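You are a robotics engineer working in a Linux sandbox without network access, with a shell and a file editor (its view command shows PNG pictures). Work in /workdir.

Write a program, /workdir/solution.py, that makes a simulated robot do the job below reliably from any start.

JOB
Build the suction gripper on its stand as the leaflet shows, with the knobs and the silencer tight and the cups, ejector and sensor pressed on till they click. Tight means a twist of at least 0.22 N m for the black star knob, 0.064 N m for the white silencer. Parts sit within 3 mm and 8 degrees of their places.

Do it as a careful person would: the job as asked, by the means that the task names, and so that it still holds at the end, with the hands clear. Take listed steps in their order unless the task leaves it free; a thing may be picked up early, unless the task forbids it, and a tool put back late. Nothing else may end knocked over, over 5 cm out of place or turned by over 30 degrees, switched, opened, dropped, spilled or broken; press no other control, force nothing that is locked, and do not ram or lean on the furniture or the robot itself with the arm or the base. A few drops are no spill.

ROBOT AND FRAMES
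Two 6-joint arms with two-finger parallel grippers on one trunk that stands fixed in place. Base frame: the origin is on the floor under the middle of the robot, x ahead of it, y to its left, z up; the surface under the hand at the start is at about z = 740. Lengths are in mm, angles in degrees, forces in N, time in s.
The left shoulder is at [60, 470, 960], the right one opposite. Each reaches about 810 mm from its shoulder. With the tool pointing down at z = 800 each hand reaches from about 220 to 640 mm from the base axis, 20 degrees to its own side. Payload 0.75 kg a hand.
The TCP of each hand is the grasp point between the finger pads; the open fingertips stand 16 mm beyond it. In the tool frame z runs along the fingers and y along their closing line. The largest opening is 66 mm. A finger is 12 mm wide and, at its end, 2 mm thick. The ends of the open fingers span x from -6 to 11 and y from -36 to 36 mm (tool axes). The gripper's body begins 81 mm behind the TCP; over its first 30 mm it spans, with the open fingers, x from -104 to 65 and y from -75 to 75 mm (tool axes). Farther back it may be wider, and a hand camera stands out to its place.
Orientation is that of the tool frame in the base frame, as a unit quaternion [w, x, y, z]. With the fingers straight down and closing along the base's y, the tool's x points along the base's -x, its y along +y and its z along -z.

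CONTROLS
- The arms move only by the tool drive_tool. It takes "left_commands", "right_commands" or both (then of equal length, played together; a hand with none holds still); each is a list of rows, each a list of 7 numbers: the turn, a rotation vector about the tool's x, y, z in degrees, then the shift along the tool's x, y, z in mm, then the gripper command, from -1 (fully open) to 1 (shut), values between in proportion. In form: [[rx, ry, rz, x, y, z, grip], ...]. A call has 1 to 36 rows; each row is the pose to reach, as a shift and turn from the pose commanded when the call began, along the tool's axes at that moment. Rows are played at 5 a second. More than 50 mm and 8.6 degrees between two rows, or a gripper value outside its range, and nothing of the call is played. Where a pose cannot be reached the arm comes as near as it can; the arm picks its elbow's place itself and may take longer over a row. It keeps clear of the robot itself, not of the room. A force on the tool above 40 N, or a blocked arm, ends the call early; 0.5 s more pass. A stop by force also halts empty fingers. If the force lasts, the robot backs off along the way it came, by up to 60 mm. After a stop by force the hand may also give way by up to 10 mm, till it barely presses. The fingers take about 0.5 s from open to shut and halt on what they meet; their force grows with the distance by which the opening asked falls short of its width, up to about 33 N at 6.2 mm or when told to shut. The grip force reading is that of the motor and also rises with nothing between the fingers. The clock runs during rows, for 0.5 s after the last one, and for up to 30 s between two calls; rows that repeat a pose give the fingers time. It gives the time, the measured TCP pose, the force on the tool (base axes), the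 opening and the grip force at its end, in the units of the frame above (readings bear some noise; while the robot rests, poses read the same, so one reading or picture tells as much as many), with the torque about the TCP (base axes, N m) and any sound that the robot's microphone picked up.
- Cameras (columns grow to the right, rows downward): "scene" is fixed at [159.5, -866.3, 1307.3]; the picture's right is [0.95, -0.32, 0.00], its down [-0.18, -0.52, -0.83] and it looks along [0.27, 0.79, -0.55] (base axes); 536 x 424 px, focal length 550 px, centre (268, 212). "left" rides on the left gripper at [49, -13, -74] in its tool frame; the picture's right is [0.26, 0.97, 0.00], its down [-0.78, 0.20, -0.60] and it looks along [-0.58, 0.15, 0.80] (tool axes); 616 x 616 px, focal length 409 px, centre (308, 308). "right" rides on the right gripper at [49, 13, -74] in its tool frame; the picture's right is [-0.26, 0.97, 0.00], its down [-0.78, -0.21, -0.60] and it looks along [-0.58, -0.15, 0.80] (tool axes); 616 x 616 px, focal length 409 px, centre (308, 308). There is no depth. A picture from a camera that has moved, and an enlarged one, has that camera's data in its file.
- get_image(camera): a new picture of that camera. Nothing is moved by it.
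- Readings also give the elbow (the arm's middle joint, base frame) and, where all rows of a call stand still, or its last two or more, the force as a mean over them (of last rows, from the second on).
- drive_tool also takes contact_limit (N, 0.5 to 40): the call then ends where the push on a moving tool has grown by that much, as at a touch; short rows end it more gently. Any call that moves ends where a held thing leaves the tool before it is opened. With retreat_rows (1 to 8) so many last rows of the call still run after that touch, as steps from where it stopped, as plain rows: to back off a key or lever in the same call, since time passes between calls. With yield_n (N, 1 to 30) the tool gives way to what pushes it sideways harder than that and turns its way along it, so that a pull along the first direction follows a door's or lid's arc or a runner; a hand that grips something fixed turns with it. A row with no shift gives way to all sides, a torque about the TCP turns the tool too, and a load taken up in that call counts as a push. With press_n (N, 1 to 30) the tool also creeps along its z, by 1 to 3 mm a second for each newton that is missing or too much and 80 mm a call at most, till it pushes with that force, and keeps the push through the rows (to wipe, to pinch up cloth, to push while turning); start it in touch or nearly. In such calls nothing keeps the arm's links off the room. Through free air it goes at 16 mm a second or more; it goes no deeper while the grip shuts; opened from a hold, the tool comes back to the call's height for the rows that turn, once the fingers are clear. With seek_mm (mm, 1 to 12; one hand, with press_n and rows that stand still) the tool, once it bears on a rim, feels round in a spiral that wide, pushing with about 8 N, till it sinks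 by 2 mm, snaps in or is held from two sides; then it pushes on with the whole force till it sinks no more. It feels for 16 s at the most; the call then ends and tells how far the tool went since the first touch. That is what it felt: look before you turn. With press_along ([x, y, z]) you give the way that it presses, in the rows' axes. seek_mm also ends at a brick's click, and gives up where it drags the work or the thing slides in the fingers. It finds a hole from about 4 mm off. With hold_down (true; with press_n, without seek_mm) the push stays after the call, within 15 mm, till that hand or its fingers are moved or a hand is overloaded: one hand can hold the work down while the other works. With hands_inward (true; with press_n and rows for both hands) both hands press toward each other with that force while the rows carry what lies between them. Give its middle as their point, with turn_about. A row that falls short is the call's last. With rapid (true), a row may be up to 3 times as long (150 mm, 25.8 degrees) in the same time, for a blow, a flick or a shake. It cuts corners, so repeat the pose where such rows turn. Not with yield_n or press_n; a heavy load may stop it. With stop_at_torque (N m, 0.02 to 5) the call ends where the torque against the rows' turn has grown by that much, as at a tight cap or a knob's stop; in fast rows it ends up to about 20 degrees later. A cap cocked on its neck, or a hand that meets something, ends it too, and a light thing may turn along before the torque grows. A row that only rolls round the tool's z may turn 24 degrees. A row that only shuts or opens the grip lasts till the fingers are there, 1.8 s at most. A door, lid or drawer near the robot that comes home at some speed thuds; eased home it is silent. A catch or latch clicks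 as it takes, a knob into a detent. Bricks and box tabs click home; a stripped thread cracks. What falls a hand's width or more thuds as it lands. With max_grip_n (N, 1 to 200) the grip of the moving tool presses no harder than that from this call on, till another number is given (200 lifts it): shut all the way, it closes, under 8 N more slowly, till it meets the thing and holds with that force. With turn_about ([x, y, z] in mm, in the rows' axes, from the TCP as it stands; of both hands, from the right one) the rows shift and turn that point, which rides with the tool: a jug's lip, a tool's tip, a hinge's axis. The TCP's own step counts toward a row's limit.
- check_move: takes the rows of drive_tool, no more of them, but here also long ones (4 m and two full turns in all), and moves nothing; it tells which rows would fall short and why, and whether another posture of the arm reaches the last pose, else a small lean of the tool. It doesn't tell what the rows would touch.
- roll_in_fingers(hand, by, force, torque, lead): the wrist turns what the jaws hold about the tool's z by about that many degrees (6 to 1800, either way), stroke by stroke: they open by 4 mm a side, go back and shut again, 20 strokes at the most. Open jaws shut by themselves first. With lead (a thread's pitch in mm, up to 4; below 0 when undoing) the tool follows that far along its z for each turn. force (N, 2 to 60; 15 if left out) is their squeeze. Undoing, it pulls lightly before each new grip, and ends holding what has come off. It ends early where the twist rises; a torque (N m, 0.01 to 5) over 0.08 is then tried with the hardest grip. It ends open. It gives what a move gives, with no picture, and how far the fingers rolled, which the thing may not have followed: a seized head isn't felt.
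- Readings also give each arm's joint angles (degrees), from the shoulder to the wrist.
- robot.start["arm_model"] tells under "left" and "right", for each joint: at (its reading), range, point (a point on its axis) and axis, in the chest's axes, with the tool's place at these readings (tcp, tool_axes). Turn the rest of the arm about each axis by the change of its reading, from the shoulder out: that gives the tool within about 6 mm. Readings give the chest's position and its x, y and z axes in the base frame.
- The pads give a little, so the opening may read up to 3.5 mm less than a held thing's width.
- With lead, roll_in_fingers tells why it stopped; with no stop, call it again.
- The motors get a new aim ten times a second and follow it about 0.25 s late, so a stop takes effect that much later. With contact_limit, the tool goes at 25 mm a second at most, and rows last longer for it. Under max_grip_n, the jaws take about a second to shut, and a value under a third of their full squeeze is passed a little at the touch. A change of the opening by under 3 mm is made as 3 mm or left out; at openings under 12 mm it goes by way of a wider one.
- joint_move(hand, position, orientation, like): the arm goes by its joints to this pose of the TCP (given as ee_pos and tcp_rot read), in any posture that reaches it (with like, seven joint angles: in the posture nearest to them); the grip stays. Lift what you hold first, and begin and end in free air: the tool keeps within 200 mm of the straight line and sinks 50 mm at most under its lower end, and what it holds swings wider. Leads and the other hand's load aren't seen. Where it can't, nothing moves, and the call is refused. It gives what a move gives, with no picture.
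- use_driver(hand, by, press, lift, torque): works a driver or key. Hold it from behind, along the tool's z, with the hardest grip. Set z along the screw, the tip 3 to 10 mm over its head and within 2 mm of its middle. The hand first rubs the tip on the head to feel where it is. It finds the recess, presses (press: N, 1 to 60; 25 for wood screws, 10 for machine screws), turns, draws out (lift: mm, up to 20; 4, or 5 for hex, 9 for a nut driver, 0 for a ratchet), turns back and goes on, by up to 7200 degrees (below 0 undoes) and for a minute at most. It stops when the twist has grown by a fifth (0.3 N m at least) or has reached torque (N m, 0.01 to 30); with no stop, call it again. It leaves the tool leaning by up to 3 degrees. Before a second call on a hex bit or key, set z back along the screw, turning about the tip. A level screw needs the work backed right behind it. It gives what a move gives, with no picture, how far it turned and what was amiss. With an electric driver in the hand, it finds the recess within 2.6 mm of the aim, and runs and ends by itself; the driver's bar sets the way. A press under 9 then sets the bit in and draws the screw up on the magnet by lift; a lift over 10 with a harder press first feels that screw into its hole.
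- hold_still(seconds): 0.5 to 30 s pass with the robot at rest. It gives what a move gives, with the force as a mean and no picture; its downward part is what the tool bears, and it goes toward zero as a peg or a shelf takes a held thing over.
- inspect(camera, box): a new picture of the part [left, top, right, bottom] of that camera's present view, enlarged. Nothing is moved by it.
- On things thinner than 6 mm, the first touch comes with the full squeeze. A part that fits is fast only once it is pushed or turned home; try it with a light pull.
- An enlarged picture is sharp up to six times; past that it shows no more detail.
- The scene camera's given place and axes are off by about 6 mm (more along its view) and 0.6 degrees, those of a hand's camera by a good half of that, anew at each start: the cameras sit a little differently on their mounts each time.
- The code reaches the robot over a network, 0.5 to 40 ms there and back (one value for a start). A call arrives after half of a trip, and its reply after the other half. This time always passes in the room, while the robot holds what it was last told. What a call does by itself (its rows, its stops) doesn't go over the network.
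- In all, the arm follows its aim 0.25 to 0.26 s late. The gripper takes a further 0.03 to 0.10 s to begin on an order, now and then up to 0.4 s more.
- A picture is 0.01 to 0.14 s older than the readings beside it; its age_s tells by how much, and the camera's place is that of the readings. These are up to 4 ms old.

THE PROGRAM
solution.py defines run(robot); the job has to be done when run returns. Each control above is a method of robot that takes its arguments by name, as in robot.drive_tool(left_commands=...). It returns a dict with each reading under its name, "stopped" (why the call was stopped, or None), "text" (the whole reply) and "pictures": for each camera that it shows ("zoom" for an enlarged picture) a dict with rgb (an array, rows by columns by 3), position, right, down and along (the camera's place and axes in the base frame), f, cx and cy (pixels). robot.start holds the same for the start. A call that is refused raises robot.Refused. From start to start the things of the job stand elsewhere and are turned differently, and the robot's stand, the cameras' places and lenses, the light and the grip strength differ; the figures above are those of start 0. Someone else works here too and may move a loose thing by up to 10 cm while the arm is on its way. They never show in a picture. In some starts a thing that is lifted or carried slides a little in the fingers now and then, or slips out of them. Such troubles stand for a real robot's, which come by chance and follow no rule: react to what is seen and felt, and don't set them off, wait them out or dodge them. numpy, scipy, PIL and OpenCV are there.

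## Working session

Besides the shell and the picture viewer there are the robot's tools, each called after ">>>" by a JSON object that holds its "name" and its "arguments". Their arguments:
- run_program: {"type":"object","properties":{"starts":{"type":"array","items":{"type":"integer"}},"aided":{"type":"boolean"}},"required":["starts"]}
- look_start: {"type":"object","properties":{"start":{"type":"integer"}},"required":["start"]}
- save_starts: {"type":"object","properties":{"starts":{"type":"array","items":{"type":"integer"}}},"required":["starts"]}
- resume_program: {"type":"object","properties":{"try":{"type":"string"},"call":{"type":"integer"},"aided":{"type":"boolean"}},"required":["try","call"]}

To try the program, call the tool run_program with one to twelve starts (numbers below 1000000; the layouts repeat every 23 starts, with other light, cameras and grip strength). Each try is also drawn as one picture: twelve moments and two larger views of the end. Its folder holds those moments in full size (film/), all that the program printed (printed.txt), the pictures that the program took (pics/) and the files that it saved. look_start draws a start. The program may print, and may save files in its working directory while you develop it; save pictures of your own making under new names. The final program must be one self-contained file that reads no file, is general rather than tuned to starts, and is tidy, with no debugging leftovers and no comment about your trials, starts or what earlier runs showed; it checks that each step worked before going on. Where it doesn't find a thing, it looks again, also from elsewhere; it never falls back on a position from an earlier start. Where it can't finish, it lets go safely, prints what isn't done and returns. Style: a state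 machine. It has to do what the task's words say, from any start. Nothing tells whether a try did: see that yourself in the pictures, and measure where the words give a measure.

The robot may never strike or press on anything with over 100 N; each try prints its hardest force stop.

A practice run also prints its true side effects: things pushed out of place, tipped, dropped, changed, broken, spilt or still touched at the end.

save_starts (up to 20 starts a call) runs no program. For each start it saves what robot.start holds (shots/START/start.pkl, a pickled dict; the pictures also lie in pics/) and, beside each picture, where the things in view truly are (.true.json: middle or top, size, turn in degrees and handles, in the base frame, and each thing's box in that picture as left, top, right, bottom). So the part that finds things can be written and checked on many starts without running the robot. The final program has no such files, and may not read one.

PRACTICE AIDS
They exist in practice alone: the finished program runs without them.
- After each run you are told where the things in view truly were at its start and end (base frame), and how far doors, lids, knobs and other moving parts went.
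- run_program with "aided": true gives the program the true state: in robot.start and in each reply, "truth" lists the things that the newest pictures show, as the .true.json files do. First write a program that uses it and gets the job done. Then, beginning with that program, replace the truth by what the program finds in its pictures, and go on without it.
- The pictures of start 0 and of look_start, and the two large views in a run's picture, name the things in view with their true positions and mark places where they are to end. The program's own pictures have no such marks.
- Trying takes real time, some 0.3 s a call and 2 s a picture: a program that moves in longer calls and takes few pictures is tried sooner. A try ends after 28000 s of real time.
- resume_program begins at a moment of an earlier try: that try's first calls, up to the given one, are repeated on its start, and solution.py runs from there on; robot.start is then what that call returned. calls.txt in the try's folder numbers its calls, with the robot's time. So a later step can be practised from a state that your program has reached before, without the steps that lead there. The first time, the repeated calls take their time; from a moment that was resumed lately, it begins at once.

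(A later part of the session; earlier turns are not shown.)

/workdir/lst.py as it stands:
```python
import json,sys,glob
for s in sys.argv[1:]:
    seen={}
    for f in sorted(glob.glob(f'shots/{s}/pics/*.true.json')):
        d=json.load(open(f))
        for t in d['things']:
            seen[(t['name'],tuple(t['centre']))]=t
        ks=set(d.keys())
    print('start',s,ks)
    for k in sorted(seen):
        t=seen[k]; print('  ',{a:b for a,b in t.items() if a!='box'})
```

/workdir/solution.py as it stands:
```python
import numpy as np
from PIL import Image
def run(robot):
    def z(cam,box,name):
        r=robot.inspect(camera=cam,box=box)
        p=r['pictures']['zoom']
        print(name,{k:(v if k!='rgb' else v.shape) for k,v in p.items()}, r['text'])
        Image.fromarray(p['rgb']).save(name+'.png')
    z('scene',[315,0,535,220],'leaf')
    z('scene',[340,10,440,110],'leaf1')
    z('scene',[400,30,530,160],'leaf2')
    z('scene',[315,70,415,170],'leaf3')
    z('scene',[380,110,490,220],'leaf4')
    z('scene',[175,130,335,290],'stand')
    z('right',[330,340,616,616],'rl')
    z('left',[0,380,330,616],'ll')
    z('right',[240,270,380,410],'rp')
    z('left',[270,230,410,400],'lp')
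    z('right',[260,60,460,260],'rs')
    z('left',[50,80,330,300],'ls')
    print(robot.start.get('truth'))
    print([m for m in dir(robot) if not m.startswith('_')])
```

```bash
cd /workdir && ls runs/002_start0 runs/002_start0/*/; cat runs/002_start0/calls.txt; cut -c1-400 runs/002_start0/printed.txt | head -20
```

```text
runs/002_start0:
calls.txt
film
film.png
leaf.png
leaf1.png
leaf2.png
leaf3.png
leaf4.png
ll.png
lp.png
ls.png
pics
printed.txt
rl.png
rp.png
rs.png
solution.py
stand.png

runs/002_start0/film/:
00_0s.png
01_0s.png
02_0s.png
03_0s.png
04_0s.png
05_0s.png
06_2s.png
07_2s.png
08_2s.png
09_2s.png
10_2s.png
11_2s.png

runs/002_start0/pics/:
000_left.json
000_left.png
000_right.json
000_right.png
000_scene.json
000_scene.png
001_zoom.json
001_zoom.png
002_zoom.json
002_zoom.png
003_zoom.json
003_zoom.png
004_zoom.json
004_zoom.png
005_zoom.json
005_zoom.png
006_zoom.json
006_zoom.png
007_zoom.json
007_zoom.png
008_zoom.json
008_zoom.png
009_zoom.json
009_zoom.png
010_zoom.json
010_zoom.png
011_zoom.json
011_zoom.png
012_zoom.json
012_zoom.png
1 0.0 s inspect
2 0.2 s inspect
3 0.3 s inspect
4 0.4 s inspect
5 0.5 s inspect
6 0.7 s inspect
7 0.8 s inspect
8 1.0 s inspect
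9 1.2 s inspect
10 1.4 s inspect
11 1.7 s inspect
12 1.9 s inspect
leaf {'position': array([ 159.5, -866.3, 1307.3]), 'right': array([ 0.9457, -0.3249,  0.    ]), 'down': array([-0.18  , -0.5238, -0.8326]), 'along': array([ 0.2705,  0.7874, -0.5539]), 'f': 1059.8, 'cx': 19.5, 'cy': 408.6, 'age_s': 0.126, 'rgb': (424, 536, 3)} 1.93 times; it has an f, cx and cy of its own
leaf1 {'position': array([ 159.5, -866.3, 1307.3]), 'right': array([ 0.9457, -0.3249,  0.    ]), 'down': array([-0.18  , -0.5238, -0.8326]), 'along': array([ 0.2705,  0.7874, -0.5539]), 'f': 2331.6, 'cx': -249.3, 'cy': 856.5, 'age_s': 0.122, 'rgb': (424, 536, 3)} 4.24 times; it has an f, cx and cy of its own
leaf2 {'position': array([ 159.5, -866.3, 1307.3]), 'right': array([ 0.9457, -0.3249,  0.    ]), 'down': array([-0.18  , -0.5238, -0.8326]), 'along': array([ 0.2705,  0.7874, -0.5539]), 'f': 1793.6, 'cx': -338.1, 'cy': 593.6, 'age_s': 0.109, 'rgb': (424, 536, 3)} 3.26 times; it has an f, cx and cy of its own
leaf3 {'position': array([ 159.5, -866.3, 1307.3]), 'right': array([ 0.9457, -0.3249,  0.    ]), 'down': array([-0.18  , -0.5238, -0.8326]), 'along': array([ 0.2705,  0.7874, -0.5539]), 'f': 2331.6, 'cx': -143.3, 'cy': 602.1, 'age_s': 0.095, 'rgb': (424, 536, 3)} 4.24 times; it has an f, cx and cy of its own
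leaf4 {'position': array([ 159.5, -866.3, 1307.3]), 'right': array([ 0.9457, -0.3249,  0.    ]), 'down': array([-0.18  , -0.5238, -0.8326]), 'along': array([ 0.2705,  0.7874, -0.5539]), 'f': 2119.7, 'cx': -375.7, 'cy': 393.2, 'age_s': 0.115, 'rgb': (424, 536, 3)} 3.85 times; it has an f, cx and cy of its own
stand {'position': array([ 159.5, -866.3, 1307.3]), 'right': array([ 0.9457, -0.3249,  0.    ]), 'down': array([-0.18  , -0.5238, -0.8326]), 'along': array([ 0.2705,  0.7874, -0.5539]), 'f': 1457.3, 'cx': 302.4, 'cy': 217.3, 'age_s': 0.112, 'rgb': (424, 536, 3)} 2.65 times; it has an f, cx and cy of its own
rl {'position': array([ 276.6, -126.7, 1117.2]), 'right': array([ 0.2519,  0.9675, -0.0214]), 'down': array([ 0.7865, -0.1918,  0.5871]), 'along': array([ 0.5639, -0.1647, -0.8093]), 'f': 881.8, 'cx': -47.4, 'cy': -47.4, 'age_s': 0.105, 'rgb': (616, 616, 3)} 2.15 times; it has an f, cx and cy of its own
ll {'position': array([ 286. ,  103.6, 1080.8]), 'right': array([-0.2511,  0.9677,  0.0185]), 'down': array([0.7863, 0.1928, 0.587 ]), 'along': array([ 0.5645,  0.162 , -0.8094]), 'f': 764.2, 'cx': 574.9, 'cy': 41.1, 'age_s': 0.125, 'rgb': (616, 616, 3)} 1.87 times; it has an f, cx and cy of its own
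rp {'position': array([ 276.6, -126.7, 1117.2]), 'right': array([ 0.2519,  0.9675, -0.0213]), 'down': array([ 0.7865, -0.1918,  0.5871]), 'along': array([ 0.5639, -0.1646, -0.8092]), 'f': 1801.4, 'cx': 299.2, 'cy': 167.2, 'age_s': 0.114, 'rgb': (616, 616, 3)} 4.40 times; it has an f, cx and cy of its own
lp {'position': array([ 286. ,  103.6, 1080.8]), 'right': array([-0.2511,  0.9677,  0.0185]), 'down': array([0.7863, 0.1928, 0.587 ]), 'along': array([ 0.5645,  0.162 , -0.8094]), 'f': 1483.5, 'cx': 192.0, 'cy': 282.6, 'age_s': 0.121, 'rgb': (616, 616, 3)} 3.62 times; it has an f, cx and cy of its own
rs {'position': array([ 276.6, -126.7, 1117.2]), 'right': array([ 0.2519,  0.9675, -0.0212]), 'down': array([ 0.7865, -0.1919,  0.5872]), 'along': array([ 0.564 , -0.1646, -0.8092]), 'f': 1261.0, 'cx': 147.8, 'cy': 763.8, 'age_s': 0.107, 'rgb': (616, 616, 3)} 3.08 times; it has an f, cx and cy of its own
ls {'position': array([ 286. ,  103.6, 1080.8]), 'right': array([-0.2511,  0.9677,  0.0185]), 'down': array([0.7863, 0.1928, 0.587 ]), 'along': array([ 0.5645,  0.162 , -0.8094]), 'f': 900.7, 'cx': 567.6, 'cy': 567.6, 'age_s': 0.104, 'rgb': (616, 616, 3)} 2.20 times; it has an f, cx and cy of its own
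[{'name': 'green spring', 'centre': [282.0, 51.0, 751.0], 'size': [13.0, 13.0, 22.0], 'yaw': 8.0, 'tilt': 0, 'foot_top_z': [740.0, 762.0]}, {'name': 'red cross arm', 'centre': [293.0, 291.0, 769.0], 'size': [26.0, 170.0, 58.0], 'yaw': 178.0, 'tilt': 0, 'foot_top_z': [740.0, 798.0]}, {'name': 'red cross arm', 'centre': [439.0, -327.0, 769.0], 'size': [26.0, 170.0, 58.0], 'yaw': 88.0, 'tilt': 0, 'fo
['Refused', 'start']
```

```bash
cd /workdir && cat > mont.py <<'E'
import sys
from PIL import Image, ImageDraw
def mont(files,out,cols=3,scale=1.0,label=True):
    ims=[Image.open(f).convert('RGB') for f in files]
    if scale!=1: ims=[i.resize((int(i.size[0]*scale),int(i.size[1]*scale)),Image.LANCZOS) for i in ims]
    W=max(i.size[0] for i in ims);H=max(i.size[1] for i in ims)
    rows=(len(ims)+cols-1)//cols
    m=Image.new('RGB',(W*cols,H*rows))
    d=ImageDraw.Draw(m)
    for k,i in enumerate(ims):
        m.paste(i,((k%cols)*W,(k//cols)*H))
        if label: d.text(((k%cols)*W+3,(k//cols)*H+3),files[k].split('/')[-1],fill=(255,255,0))
    m.save(out)
if __name__=='__main__':
    mont(sys.argv[4:],sys.argv[1],int(sys.argv[2]),float(sys.argv[3]))
E
cd runs/002_start0; python3 ../../mont.py ../../m.png 3 1 leaf.png leaf1.png leaf2.png leaf3.png leaf4.png stand.png;  python3 ../../mont.py ../../m2.png 3 1 rl.png ll.png rp.png lp.png rs.png ls.png
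```

```text
(no output)
```

View /workdir/m.png

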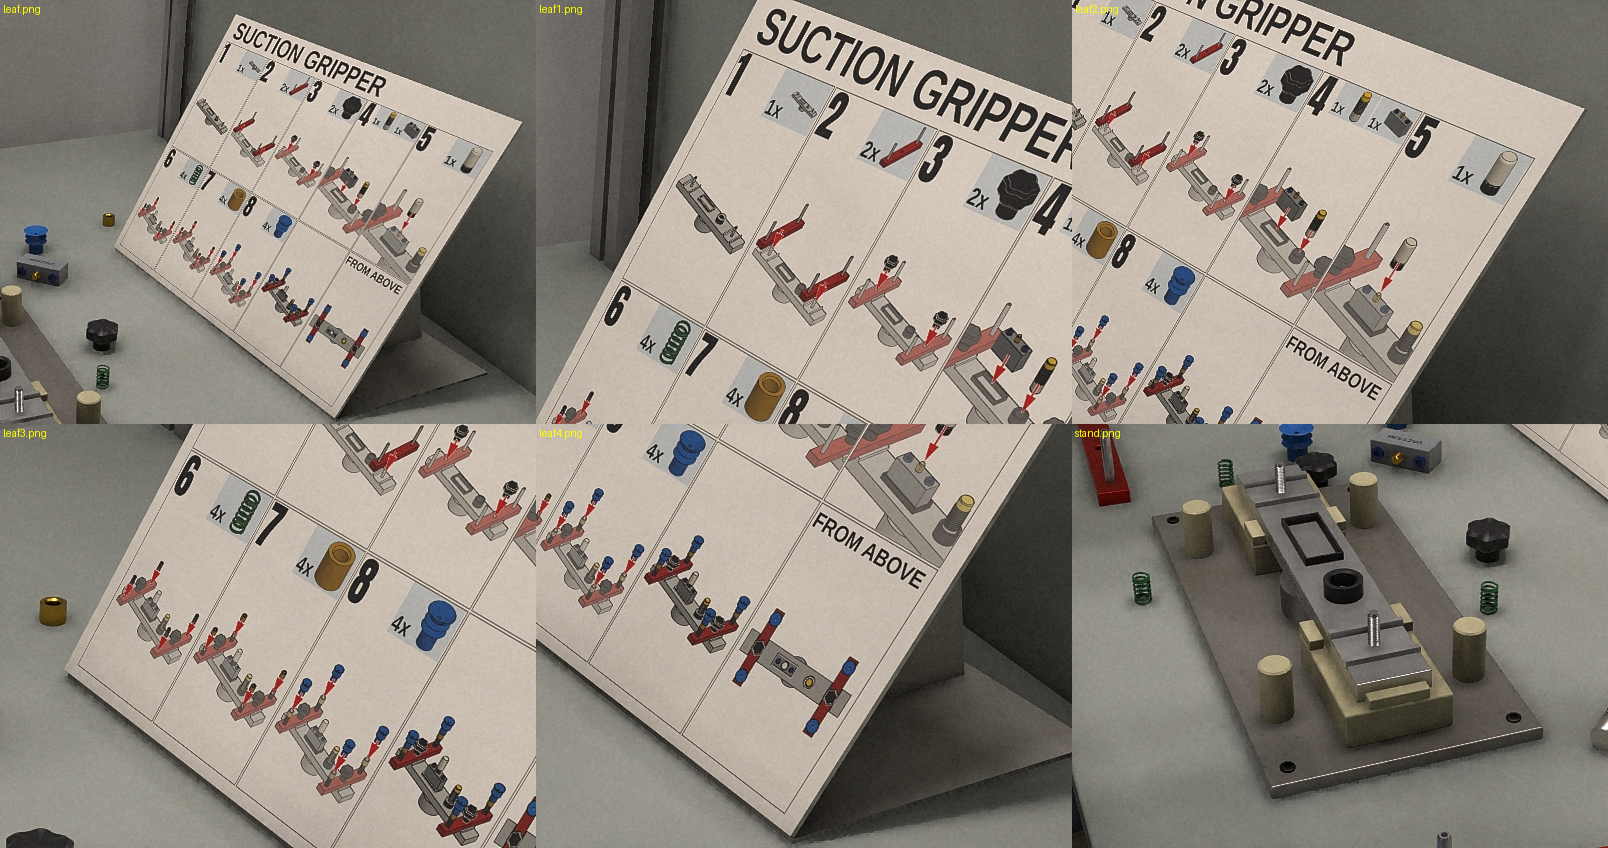

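View /workdir/m2.png

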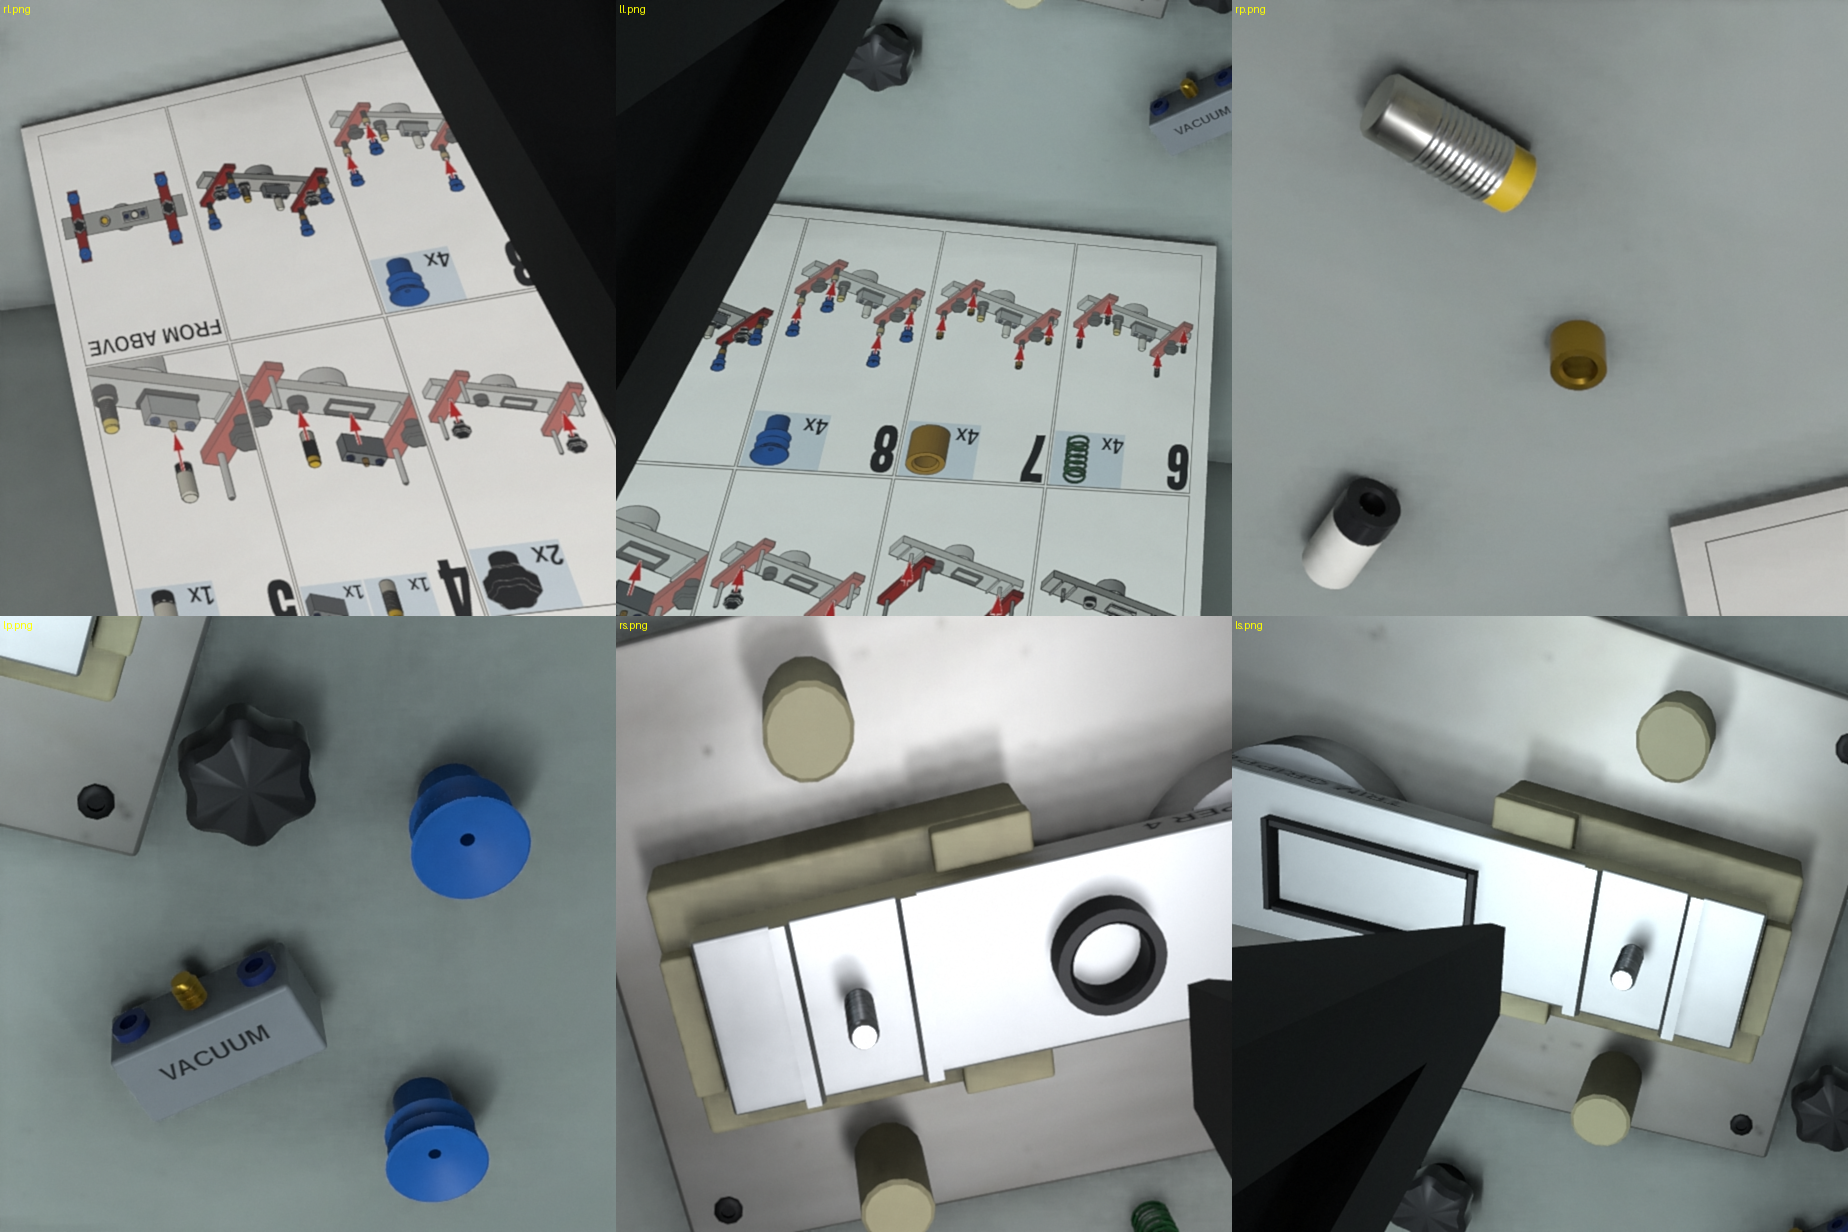

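```bash
cd /workdir && mkdir -p dev && cat > dev/base0.py <<'E'
import numpy as np, pickle
from scipy.spatial.transform import Rotation as Rot
def q2R(q): return Rot.from_quat([q[1],q[2],q[3],q[0]]).as_matrix()
def R2q(R):
    q=Rot.from_matrix(R).as_quat(); return [q[3],q[0],q[1],q[2]]
def rv(v): return Rot.from_rotvec(np.radians(v)).as_matrix()
def lg(R): return np.degrees(Rot.from_matrix(R).as_rotvec())
DOWN=np.diag([-1.,1,-1])
def down(yaw=0,pitch=0): return rv([0,0,yaw])@rv([0,pitch,0])@DOWN
LOG=[]
class Arm:
    def __init__(s,robot,side):
        s.robot=robot;s.side=side;s.r=robot.start;s.grip=-1
        s.cp,s.cR=s.p.copy(),s.R.copy()
    @property
    def p(s): return np.array(s.r[s.side+'_ee_pos'])
    @property
    def R(s): return q2R(s.r[s.side+'_tcp_rot'])
    def cmd(s,p,R=None,grip=None,step=30,astep=7,extra=0,**kw):
        if R is None: R=s.cR
        if grip is not None: s.grip=grip
        while True:
            d=s.cR.T@(np.array(p)-s.cp); w=lg(s.cR.T@R)
            n=max(1,int(np.ceil(max(np.linalg.norm(d)/step,np.linalg.norm(w)/astep))))
            m=min(n,36-extra)
            rows=[[*(w*i/n),*(d*i/n),s.grip] for i in range(1,m+1)]
            rows+=[rows[-1]]*extra
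            s.r=s.robot.drive_tool(**{s.side+'_commands':[[float(x) for x in r] for r in rows]},**kw)
            s.cp=s.cp+s.cR@d*m/n; s.cR=s.cR@rv(w*m/n)
            if s.r['stopped']: print('STOP',s.r['stopped'])
            if m==n or s.r['stopped']: return s.r
    def go(s,p,R,it=2,**kw):
        s.cmd(p,R,**kw)
        for i in range(it):
            s.cmd(s.cp+np.array(p)-s.p, R@s.R.T@s.cR)
    def shot(s,tag,box=None,cam=None):
        cam=cam or s.side
        r=s.robot.get_image(camera=cam) if box is None else s.robot.inspect(camera=cam,box=box)
        pic=list(r['pictures'].values())[0]
        LOG.append(dict(tag=tag,side=s.side,cam=cam,pic=pic,r={k:v for k,v in s.r.items() if k!='pictures'},r2={k:v for k,v in r.items() if k!='pictures'},cp=s.cp.copy(),cR=s.cR.copy()))
        return pic
def dump():
    pickle.dump(LOG,open('log.pkl','wb'))
E
cat > dev/e1.py <<'E'
def run(robot):
    np.set_printoptions(precision=2,suppress=True)
    L=Arm(robot,'left');R=Arm(robot,'right')
    r=R.cmd([330,-300,1000],down(30))
    print(r['text']);print(r.keys(), list(r.get('pictures',{}).keys()))
    r=L.cmd([390,110,900],down(0))
    print(r['text'])
    def rep(a,t): print(t,'cmd',a.cp,'err',a.p-a.cp,lg(a.R@a.cR.T),'F',a.r[a.side+'_wrist_force'],a.r['clock'])
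    rep(L,'arr')
    r=robot.hold_still(seconds=2);L.r=r;rep(L,'hold')
    for ax in range(3):
        for sg in (1,-1):
            for i in range(8):
                d=np.zeros(3);d[ax]=sg*1.0
                L.cmd(L.cp+d);rep(L,f'ax{ax}')
    L.shot('a')
    print(LOG[-1]['r2'].keys()); print(LOG[-1]['r2']['text'])
    L.cmd(L.cp,grip=1,extra=3);print(L.r['text']);L.shot('closed')
    L.cmd(L.cp,grip=0,extra=3);print(L.r['text']);L.shot('half')
    L.cmd(L.cp,grip=0.5,extra=3);print(L.r['text']);L.shot('q')
    L.shot('sc',cam='scene')
    dump()
E
cat dev/base0.py dev/e1.py > solution.py
```

```text
(no output)
```

>>> {"name": "run_program", "arguments": {"starts": [0]}}

```text
start 0: the program ran to its end; ended at 46 s after 59 calls; force stops 0; side effects: none; picture: runs/003_start0/film.png
truly, at the start (base frame, mm): green spring middle [282.0, 51.0, 751.0], turned 8.0 degrees; red cross arm middle [293.0, 291.0, 769.0], turned 178.0 degrees; red cross arm middle [439.0, -327.0, 769.0], turned 88.0 degrees; green spring middle [383.0, 207.0, 751.0], turned 109.0 degrees; green spring middle [352.0, -380.0, 751.0], turned -180.0 degrees; brass collar middle [672.0, 312.0, 746.0], turned -124.0 degrees; brass collar middle [404.0, 397.0, 746.0], turned -12.0 degrees; brass collar middle [458.0, -387.0, 746.0], turned -145.0 degrees; green spring middle [515.0, -47.0, 751.0], turned -8.0 degrees; brass collar middle [618.0, -192.0, 746.0], turned 17.0 degrees; blue suction cup middle [454.0, 236.0, 754.0], turned -178.0 degrees; blue suction cup middle [556.0, 267.0, 754.0], turned 123.0 degrees; black star knob middle [454.0, 178.0, 753.0], turned 115.0 degrees; blue suction cup middle [335.0, -439.0, 754.0], turned 33.0 degrees; blue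 suction cup middle [280.0, -285.0, 754.0], turned 65.0 degrees; grey vacuum ejector middle [536.0, 193.0, 751.0], turned -45.0 degrees
truly, at the end (base frame, mm): green spring middle [282.0, 51.0, 751.0], turned 8.0 degrees; red cross arm middle [293.0, 291.0, 769.0], turned 178.0 degrees; red cross arm middle [439.0, -327.0, 769.0], turned 88.0 degrees; green spring middle [383.0, 207.0, 751.0], turned 109.0 degrees; green spring middle [352.0, -380.0, 751.0], turned -180.0 degrees; brass collar middle [672.0, 312.0, 746.0], turned -124.0 degrees; brass collar middle [404.0, 397.0, 746.0], turned -12.0 degrees; brass collar middle [458.0, -387.0, 746.0], turned -145.0 degrees; green spring middle [515.0, -47.0, 751.0], turned -8.0 degrees; brass collar middle [618.0, -192.0, 746.0], turned 17.0 degrees; blue suction cup middle [454.0, 236.0, 754.0], turned -178.0 degrees; black star knob middle [454.0, 178.0, 753.0], turned 115.0 degrees; blue suction cup middle [335.0, -439.0, 754.0], turned 33.0 degrees; blue suction cup middle [280.0, -285.0, 754.0], turned 65.0 degrees; grey vacuum ejector middle [536.0, 193.0, 751.0], turned -45.0 degrees; black star knob middle [544.0, 25.0, 753.0], turned 152.0 degrees
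)
taken
clock: 42.5
left_ee_pos: [392.4, 110.0, 902.3]
left_tcp_rot: [0.001, 0.001, 1.0, -0.004]
left_wrist_force: [3.0, -1.7, 2.0]
left_mean force: [2.04, -1.32, 1.67]
left_moment: [0.07, 0.06, -0.06]
left_grip_width: 0.0
left_finger_force: 25.8
left_joint angles: [47.2, 30.1, 0.0, 76.9, 0.3, 72.7, 47.0]
left_elbow: [196.8, 322.0, 1190.0]
right_ee_pos: [329.3, -299.4, 999.7]
right_tcp_rot: [-0.001, -0.26, 0.966, 0.003]
right_wrist_force: [0.2, 1.4, -0.7]
right_mean force: [1.12, 1.12, -0.5]
right_moment: [-0.01, -0.05, -0.03]
right_grip_width: 66.0
right_finger_force: 0.1
right_joint angles: [32.1, -6.4, 0.0, 108.9, 0.5, 77.5, 1.9]
right_elbow: [81.9, -455.8, 1264.9]
left joints allow a turn about the tool's z of: [220.0, -120.0]
chest position: [0.2, 0.2, 959.9]
chest axes: [[1.0, 0.0, 0.0], [0.0, 1.0, 0.0], [0.0, 0.0, 1.0]]
clock: 44.0
left_ee_pos: [392.3, 110.0, 902.0]
left_tcp_rot: [0.001, 0.001, 1.0, -0.004]
left_wrist_force: [2.3, -1.5, 2.3]
left_mean force: [2.38, -1.78, 1.72]
left_moment: [0.01, 0.08, -0.07]
left_grip_width: 33.0
left_finger_force: 0.0
left_joint angles: [47.2, 30.1, 0.0, 76.9, 0.3, 72.6, 47.0]
left_elbow: [196.8, 322.0, 1190.0]
right_ee_pos: [329.0, -299.5, 999.8]
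right_tcp_rot: [-0.001, -0.26, 0.966, 0.003]
right_wrist_force: [0.7, 0.7, -0.5]
right_mean force: [1.36, 0.81, -0.26]
right_moment: [0.0, -0.01, -0.01]
right_grip_width: 66.0
right_finger_force: 0.0
right_joint angles: [32.1, -6.4, 0.0, 108.9, 0.5, 77.5, 1.9]
right_elbow: [81.9, -455.8, 1264.9]
left joints allow a turn about the tool's z of: [220.0, -120.0]
chest position: [0.2, 0.2, 959.9]
chest axes: [[1.0, 0.0, 0.0], [0.0, 1.0, 0.0], [0.0, 0.0, 1.0]]
clock: 45.5
left_ee_pos: [392.2, 110.0, 902.0]
left_tcp_rot: [0.001, 0.001, 1.0, -0.004]
left_wrist_force: [1.7, -1.9, 2.0]
left_mean force: [2.59, -1.55, 1.77]
left_moment: [0.03, 0.1, -0.08]
left_grip_width: 16.1
left_finger_force: 0.0
left_joint angles: [47.2, 30.1, 0.0, 77.0, 0.3, 72.6, 47.0]
left_elbow: [196.8, 322.0, 1190.0]
right_ee_pos: [329.0, -299.5, 999.8]
right_tcp_rot: [-0.001, -0.26, 0.966, 0.003]
right_wrist_force: [0.7, 1.5, -0.2]
right_mean force: [1.14, 0.88, -0.18]
right_moment: [-0.01, -0.03, -0.02]
right_grip_width: 66.0
right_finger_force: 0.0
right_joint angles: [32.1, -6.4, 0.0, 108.9, 0.5, 77.5, 1.9]
right_elbow: [81.9, -455.8, 1264.9]
left joints allow a turn about the tool's z of: [220.0, -120.0]
chest position: [0.2, 0.2, 959.9]
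chest axes: [[1.0, 0.0, 0.0], [0.0, 1.0, 0.0], [0.0, 0.0, 1.0]]
```

```bash
cd /workdir && grep -v -E '^(right_|chest|left_)' runs/003_start0/printed.txt | head -80; cd runs/003_start0/pics; ls *.png; python3 ../../../mont.py ../../../m.png 3 0.9 $(ls *.png | tail -5)
```

```text
clock: 1.9
right joints allow a turn about the tool's z of: [170.0, -170.0]
dict_keys(['stopped', 'text', 'clock', 'left_ee_pos', 'left_tcp_rot', 'left_wrist_force', 'left_moment', 'left_grip_width', 'left_finger_force', 'left_joint angles', 'left_elbow', 'right_ee_pos', 'right_tcp_rot', 'right_wrist_force', 'right_moment', 'right_grip_width', 'right_finger_force', 'right_joint angles', 'right_elbow', "right joints allow a turn about the tool's z of", 'chest position', 'chest axes', 'pictures']) []
clock: 3.5
left joints allow a turn about the tool's z of: [220.0, -120.0]
arr cmd [390. 110. 900.] err [-1.6 -1.   4. ] [-0.23 -0.23 -0.  ] F [-2.2, 1.3, 1.2] 3.5
hold cmd [390. 110. 900.] err [-1.3 -1.2  3.8] [-0.46 -0.11 -0.  ] F [-3.4, 2.1, 0.8] 6.0
ax0 cmd [391. 110. 900.] err [-2.4 -1.2  2.8] [-0.34  0.   -0.  ] F [-6.0, 6.0, 0.5] 6.7
ax0 cmd [392. 110. 900.] err [-3.2 -1.   1.6] [-0.11  0.11 -0.  ] F [-8.1, 7.5, 0.1] 7.4
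ax0 cmd [393. 110. 900.] err [-3.  -0.5  1.1] [-0.11  0.11 -0.  ] F [-7.9, 8.5, -1.0] 8.1
ax0 cmd [394. 110. 900.] err [-3.  -0.1  0.7] [-0.11  0.11 -0.  ] F [-8.1, 8.6, -1.6] 8.9
ax0 cmd [395. 110. 900.] err [-3.3  0.   1.2] [-0.11  0.11 -0.  ] F [-8.3, 8.0, -1.3] 9.6
ax0 cmd [396. 110. 900.] err [-3.4 -0.4  1.2] [-0.11  0.11 -0.11] F [-8.7, 8.3, -1.0] 10.3
ax0 cmd [397. 110. 900.] err [-3.4  0.2  0.7] [-0.11  0.23 -0.11] F [-8.7, 9.3, -1.0] 11.0
ax0 cmd [398. 110. 900.] err [-3.6 -0.7  1.5] [-0.11  0.11 -0.11] F [-8.6, 7.9, -0.1] 11.7
ax0 cmd [397. 110. 900.] err [-2.2 -0.4  1.2] [-0.11  0.23 -0.11] F [-8.2, 8.4, -0.9] 12.4
ax0 cmd [396. 110. 900.] err [-0.5 -0.7  1. ] [-0.23  0.   -0.11] F [-0.9, 0.6, 0.7] 13.2
ax0 cmd [395. 110. 900.] err [ 0.6 -0.8  1. ] [-0.34  0.   -0.11] F [1.4, -1.8, 0.9] 13.9
ax0 cmd [394. 110. 900.] err [ 1.3 -0.8  0.2] [-0.23  0.   -0.11] F [4.6, -5.5, 1.3] 14.6
ax0 cmd [393. 110. 900.] err [ 2.2 -0.7 -0.2] [-0.23  0.   -0.11] F [5.2, -4.0, 1.0] 15.3
ax0 cmd [392. 110. 900.] err [ 2.2  0.1 -2.2] [-0.11  0.23 -0.  ] F [6.2, -5.8, 0.6] 16.1
ax0 cmd [391. 110. 900.] err [ 2.6  1.2 -3.1] [ 0.    0.34 -0.11] F [6.7, -7.6, 0.1] 16.8
ax0 cmd [390. 110. 900.] err [ 2.7  1.2 -4.3] [ 0.11  0.46 -0.  ] F [7.8, -7.5, 0.0] 17.5
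ax1 cmd [390. 111. 900.] err [ 2.5  0.2 -4.4] [ 0.11  0.46 -0.  ] F [6.9, -8.4, -0.6] 18.2
ax1 cmd [390. 112. 900.] err [ 1.9 -0.1 -5.2] [ 0.23  0.46 -0.  ] F [9.1, -9.7, -0.7] 18.9
ax1 cmd [390. 113. 900.] err [ 0.9 -0.1 -6.4] [ 0.34  0.57 -0.  ] F [8.9, -9.1, -0.8] 19.6
ax1 cmd [390. 114. 900.] err [ 0.5 -0.8 -7.1] [ 0.34  0.57 -0.  ] F [8.5, -8.8, -1.8] 20.4
ax1 cmd [390. 115. 900.] err [-0.3 -1.1 -7. ] [ 0.34  0.57 -0.  ] F [8.6, -9.6, -2.0] 21.1
ax1 cmd [390. 116. 900.] err [-0.7 -1.6 -6.9] [ 0.34  0.57 -0.  ] F [8.5, -10.7, -1.4] 21.8
ax1 cmd [390. 117. 900.] err [-1.  -2.  -6.5] [ 0.34  0.57 -0.  ] F [8.6, -9.4, -1.8] 22.5
ax1 cmd [390. 118. 900.] err [-1.1 -2.8 -6.3] [ 0.34  0.57 -0.11] F [8.0, -10.4, -0.7] 23.2
ax1 cmd [390. 117. 900.] err [-1.  -1.9 -6.2] [ 0.34  0.57 -0.11] F [7.7, -9.0, -1.3] 24.0
ax1 cmd [390. 116. 900.] err [-1.  -0.9 -6.2] [ 0.34  0.57 -0.11] F [4.0, -5.7, -1.8] 24.7
ax1 cmd [390. 115. 900.] err [-1.   0.2 -6.1] [ 0.34  0.46 -0.11] F [2.9, -2.3, -1.8] 25.4
ax1 cmd [390. 114. 900.] err [-1.3  1.5 -6.4] [ 0.34  0.69 -0.11] F [-1.9, 2.7, -2.6] 26.1
ax1 cmd [390. 113. 900.] err [-1.   2.2 -5.6] [ 0.34  0.69 -0.11] F [-4.1, 3.8, -3.6] 26.8
ax1 cmd [390. 112. 900.] err [-0.3  2.7 -4.4] [ 0.34  0.57 -0.11] F [-4.9, 4.7, -2.6] 27.6
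ax1 cmd [390. 111. 900.] err [-0.2  3.5 -4.1] [ 0.34  0.57 -0.11] F [-4.3, 5.1, -1.7] 28.3
ax1 cmd [390. 110. 900.] err [ 0.1  3.8 -3. ] [ 0.23  0.46 -0.  ] F [-5.3, 6.9, -1.8] 29.0
ax2 cmd [390. 110. 901.] err [ 0.5  3.4 -2.8] [ 0.23  0.34 -0.  ] F [-4.8, 6.3, -1.2] 29.7
ax2 cmd [390. 110. 902.] err [ 0.3  3.5 -3.7] [ 0.23  0.46 -0.  ] F [-4.7, 6.0, -2.1] 30.4
ax2 cmd [390. 110. 903.] err [-0.   3.7 -4.5] [ 0.34  0.57 -0.  ] F [-3.8, 4.1, -2.7] 31.2
ax2 cmd [390. 110. 904.] err [-0.   3.3 -4.1] [ 0.34  0.57 -0.  ] F [-4.5, 5.4, -3.4] 31.9
ax2 cmd [390. 110. 905.] err [-0.   3.2 -4.9] [ 0.34  0.46 -0.  ] F [-2.2, 3.6, -2.0] 32.6
ax2 cmd [390. 110. 906.] err [-0.4  3.6 -5.7] [ 0.46  0.69 -0.  ] F [-2.5, 5.5, -2.4] 33.3
ax2 cmd [390. 110. 907.] err [-0.1  3.3 -5.6] [ 0.46  0.69 -0.  ] F [-3.3, 5.3, -2.8] 34.0
ax2 cmd [390. 110. 908.] err [ 0.2  3.4 -5.8] [ 0.46  0.69 -0.11] F [-3.4, 4.1, -2.9] 34.8
ax2 cmd [390. 110. 907.] err [ 0.2  3.3 -4.5] [ 0.46  0.69 -0.11] F [-2.5, 4.4, -2.2] 35.5
ax2 cmd [390. 110. 906.] err [ 0.4  2.5 -3.3] [ 0.34  0.57 -0.11] F [-2.3, 3.1, -1.7] 36.2
ax2 cmd [390. 110. 905.] err [ 1.4  1.7 -2.1] [ 0.    0.34 -0.11] F [2.0, -1.1, 0.2] 36.9
ax2 cmd [390. 110. 904.] err [ 1.6  1.5 -1.1] [ 0.    0.34 -0.11] F [-0.2, 0.5, 0.0] 37.6
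ax2 cmd [390. 110. 903.] err [ 1.6  1.4 -0.1] [-0.11  0.23 -0.11] F [-0.9, 0.7, 0.2] 38.4
ax2 cmd [390. 110. 902.] err [1.9 0.7 0.6] [-0.23  0.11 -0.  ] F [2.6, -1.7, 1.5] 39.1
ax2 cmd [390. 110. 901.] err [2.1 0.4 1.5] [-0.34  0.   -0.  ] F [0.9, -0.4, 1.4] 39.8
ax2 cmd [390. 110. 900.] err [2.4 0.2 2.5] [-0.46  0.   -0.  ] F [0.4, -0.4, 0.9] 40.5
dict_keys(['stopped', 'text', 'taken'])
taken
clock: 42.5
left joints allow a turn about the tool's z of: [220.0, -120.0]
clock: 44.0
left joints allow a turn about the tool's z of: [220.0, -120.0]
clock: 45.5
left joints allow a turn about the tool's z of: [220.0, -120.0]
000_left.png
000_right.png
000_scene.png
059_left.png
062_left.png
064_left.png
066_left.png
067_scene.png
```

View /workdir/m.png

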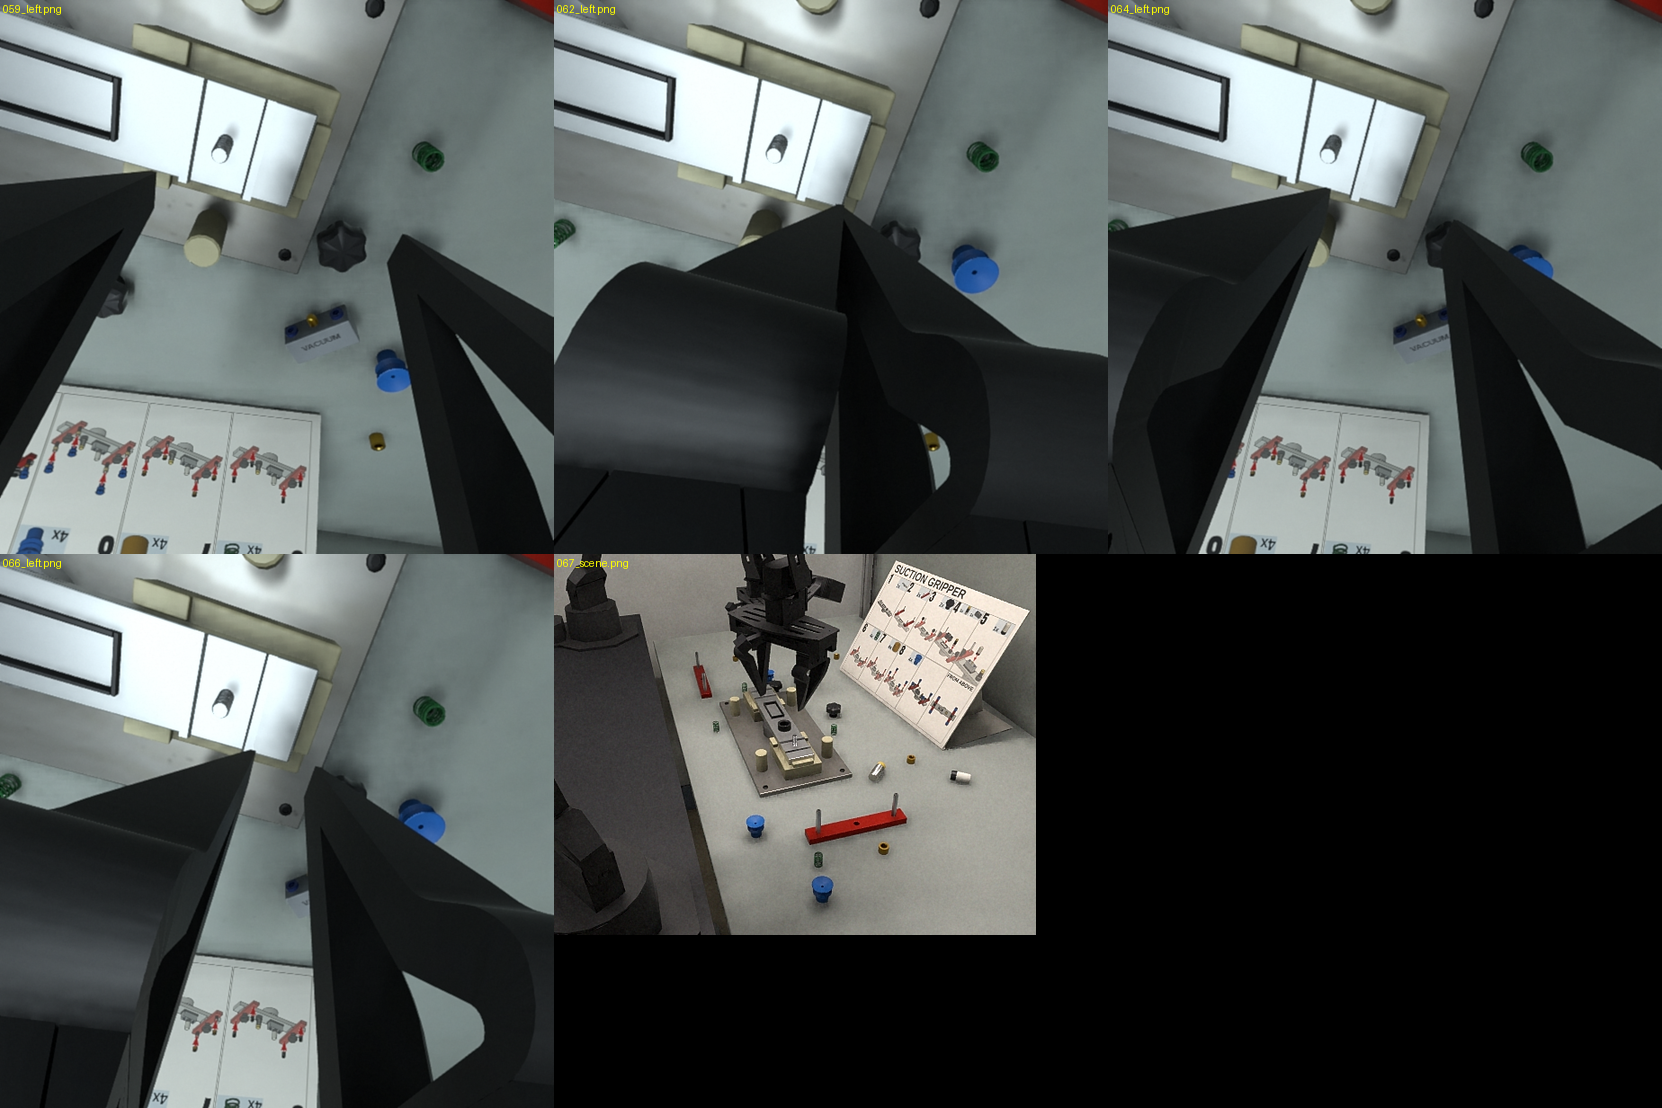

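```bash
cd /workdir
python3 - <<'E'
import json,glob,numpy as np,collections,pickle
P=collections.defaultdict(list)
for s in range(20):
    seen={}
    for f in sorted(glob.glob(f'shots/{s}/pics/*.true.json')):
        for t in json.load(open(f))['things']: seen[(t['name'],tuple(t['centre']))]=t
    c=collections.Counter((k[0],np.sign(k[1][1])) for k in seen)
    for k,t in seen.items(): P[k[0]].append(t['centre']+[t['tilt'],t['foot_top_z'][0]])
    d=pickle.load(open(f'shots/{s}/start.pkl','rb'))
    print(s,d['left_ee_pos'],d['right_ee_pos'],d['chest position'],[round(d['pictures'][c]['f']) for c in ('left','right','scene')],d['left_grip_width'],d['arm_model']['left']['point'][1],'foot',set(t['foot_top_z'][0] for t in seen.values()))
for k,v in P.items():
    v=np.array(v);print(k,len(v),v.min(0),v.max(0))
print([ (int(a[0]),int(a[1])) for a in P['grey vacuum ejector']])
print([ (int(a[0]),int(a[1])) for a in P['red cross arm']])
print([ (int(a[0]),int(a[1])) for a in P['black star knob']])
E
cat > dev/e2.py <<'E'
def run(robot):
    np.set_printoptions(precision=2,suppress=True)
    L=Arm(robot,'left');R=Arm(robot,'right')
    R.cmd([330,-300,1040],down(30))
    for a,sg in ((L,1),(R,-1)):
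        for p,yaw,pit in [([330,0,1000],0,0),([330,60,950],-40,0),([360,110,900],0,0),([380,110,870],-40,0),([400,170,880],-90,0),([420,110,870],-130,0),([380,60,870],40,0),([340,0,880],-20,0),([380,-80,900],-40,0),([400,0,900],-50,20),([330,50,900],-40,-20),([300,250,950],-20,0),([450,300,900],-30,0),([330,110,1000],0,0)]:
            a.cmd([p[0],sg*p[1],p[2]],down(sg*yaw,pit),extra=2)
            a.shot('s')
        a.cmd([330,sg*300,1040],down(-sg*30))
    dump()
E
cat dev/base0.py dev/e2.py > solution.py
```

```text
0 [333.3, 117.5, 1006.4] [324.1, -140.9, 1043.0] [0.2, 0.2, 959.9] [409, 409, 550] 66.0 [60.0, 470.0, 0.0] foot {740.0}
1 [317.7, 155.1, 1024.2] [326.3, -134.5, 1006.3] [-0.1, -0.0, 959.9] [409, 409, 526] 66.1 [60.0, 470.0, 0.0] foot {740.0}
2 [334.3, 115.3, 1027.2] [324.6, -138.7, 1059.1] [-0.2, 0.1, 960.1] [409, 409, 582] 66.0 [60.0, 470.0, 0.0] foot {740.0}
3 [374.2, 184.2, 1004.3] [307.4, -174.4, 1086.5] [0.1, -0.1, 960.2] [409, 409, 463] 65.9 [60.0, 470.0, 0.0] foot {740.0}
4 [331.5, 122.2, 1051.4] [363.1, -205.9, 1036.0] [0.1, 0.0, 959.9] [409, 409, 560] 66.0 [60.0, 470.0, 0.0] foot {740.0}
5 [310.6, 170.4, 1103.1] [285.2, -37.7, 1056.2] [0.1, 0.1, 959.9] [409, 409, 582] 66.0 [60.0, 470.0, 0.0] foot {740.0}
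6 [336.5, 109.2, 1045.8] [439.8, -275.9, 1004.7] [-0.0, 0.2, 960.0] [409, 409, 516] 66.0 [60.0, 470.0, 0.0] foot {740.0}
7 [324.8, 140.8, 1026.4] [335.3, -107.6, 1003.1] [-0.1, 0.1, 960.0] [409, 409, 577] 65.9 [60.0, 470.0, 0.0] foot {740.0}
8 [264.1, 120.2, 1083.2] [340.3, -92.2, 1021.1] [0.1, 0.1, 960.0] [409, 409, 546] 66.0 [60.0, 470.0, 0.0] foot {740.0}
9 [338.2, 103.3, 980.8] [415.6, -272.7, 1032.2] [0.1, -0.1, 960.2] [409, 409, 560] 66.0 [60.0, 470.0, 0.0] foot {740.0}
10 [335.6, 250.0, 1079.6] [286.9, -17.7, 1058.8] [-0.0, 0.1, 960.0] [409, 409, 533] 66.1 [60.0, 470.0, 0.0] foot {740.0}
11 [349.2, 229.8, 1041.6] [324.3, -139.3, 1043.9] [0.1, 0.1, 959.9] [409, 409, 582] 66.1 [60.0, 470.0, 0.0] foot {740.0}
12 [336.9, 106.7, 981.3] [306.8, -176.1, 1061.0] [0.1, -0.0, 960.0] [409, 409, 532] 65.9 [60.0, 470.0, 0.0] foot {740.0}
13 [325.5, 138.5, 1025.2] [329.9, -125.0, 1014.3] [0.0, -0.0, 959.9] [409, 409, 465] 66.0 [60.0, 470.0, 0.0] foot {740.0}
14 [367.7, 198.7, 1017.8] [369.5, -194.2, 1034.1] [-0.1, 0.0, 959.9] [409, 409, 514] 66.0 [60.0, 470.0, 0.0] foot {740.0}
15 [258.2, 132.6, 1106.1] [312.9, -165.2, 1085.3] [0.1, 0.1, 960.1] [409, 409, 503] 66.0 [60.0, 470.0, 0.0] foot {740.0}
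16 [335.2, 111.0, 980.8] [295.0, -746.9, 1057.9] [0.0, 0.0, 960.0] [409, 409, 582] 66.1 [60.0, 470.0, 0.0] foot {740.0}
17 [346.6, 65.5, 979.7] [347.1, -287.1, 1028.7] [0.1, -0.2, 960.0] [409, 409, 559] 65.9 [60.0, 470.0, 0.0] foot {740.0}
18 [313.9, 163.9, 1105.4] [328.0, -129.9, 1027.9] [0.0, -0.1, 959.9] [409, 409, 545] 65.9 [60.0, 470.0, 0.0] foot {740.0}
19 [301.2, 186.6, 1079.3] [346.6, -59.9, 980.4] [-0.2, -0.2, 960.1] [409, 409, 444] 65.9 [60.0, 470.0, 0.0] foot {740.0}
green spring 77 [ 234. -475.  751.    0.  740.] [663. 535. 751.   0. 740.]
red cross arm 40 [ 256. -525.  769.    0.  740.] [716. 558. 769.   0. 740.]
brass collar 77 [ 203. -423.  746.    0.  740.] [678. 463. 746.   0. 740.]
blue suction cup 76 [ 230. -492.  754.    0.  740.] [726. 606. 754.   0. 740.]
black star knob 26 [ 276. -261.  753.    0.  740.] [618. 337. 753.   0. 740.]
grey vacuum ejector 20 [253. 124. 751.  90. 740.] [635. 545. 751.  90. 740.]
white silencer 4 [ 355. -366.  749.   90.  740.] [ 630. -113.  749.   90.  740.]
[(536, 193), (635, 271), (560, 241), (386, 230), (338, 460), (286, 544), (348, 324), (494, 353), (276, 423), (529, 351), (537, 545), (522, 439), (253, 226), (464, 384), (492, 326), (478, 124), (316, 451), (567, 395), (527, 186), (429, 497)]
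[(293, 291), (439, -327), (453, 234), (673, -339), (343, 447), (422, -315), (592, 346), (411, -525), (421, 346), (364, -174), (445, 372), (286, -95), (594, 309), (449, -273), (410, 279), (272, -463), (368, 326), (506, -148), (278, 315), (372, -262), (425, 425), (338, -125), (393, 444), (410, -142), (427, 269), (308, -284), (364, 299), (346, -301), (431, 237), (716, -372), (416, 286), (337, -380), (336, 206), (651, -375), (412, 228), (654, -219), (372, 223), (312, -245), (256, 558), (451, -239)]
[(454, 178), (597, 201), (523, 78), (276, -39), (577, 99), (497, 176), (529, -14), (496, -18), (540, 160), (524, 142), (548, 66), (482, -77), (618, -261), (530, 337), (487, 222), (567, 186), (563, -258), (539, 68), (515, -156), (527, 28), (499, -9), (553, 203), (577, 242), (478, 305), (526, -30), (581, 161)]
```

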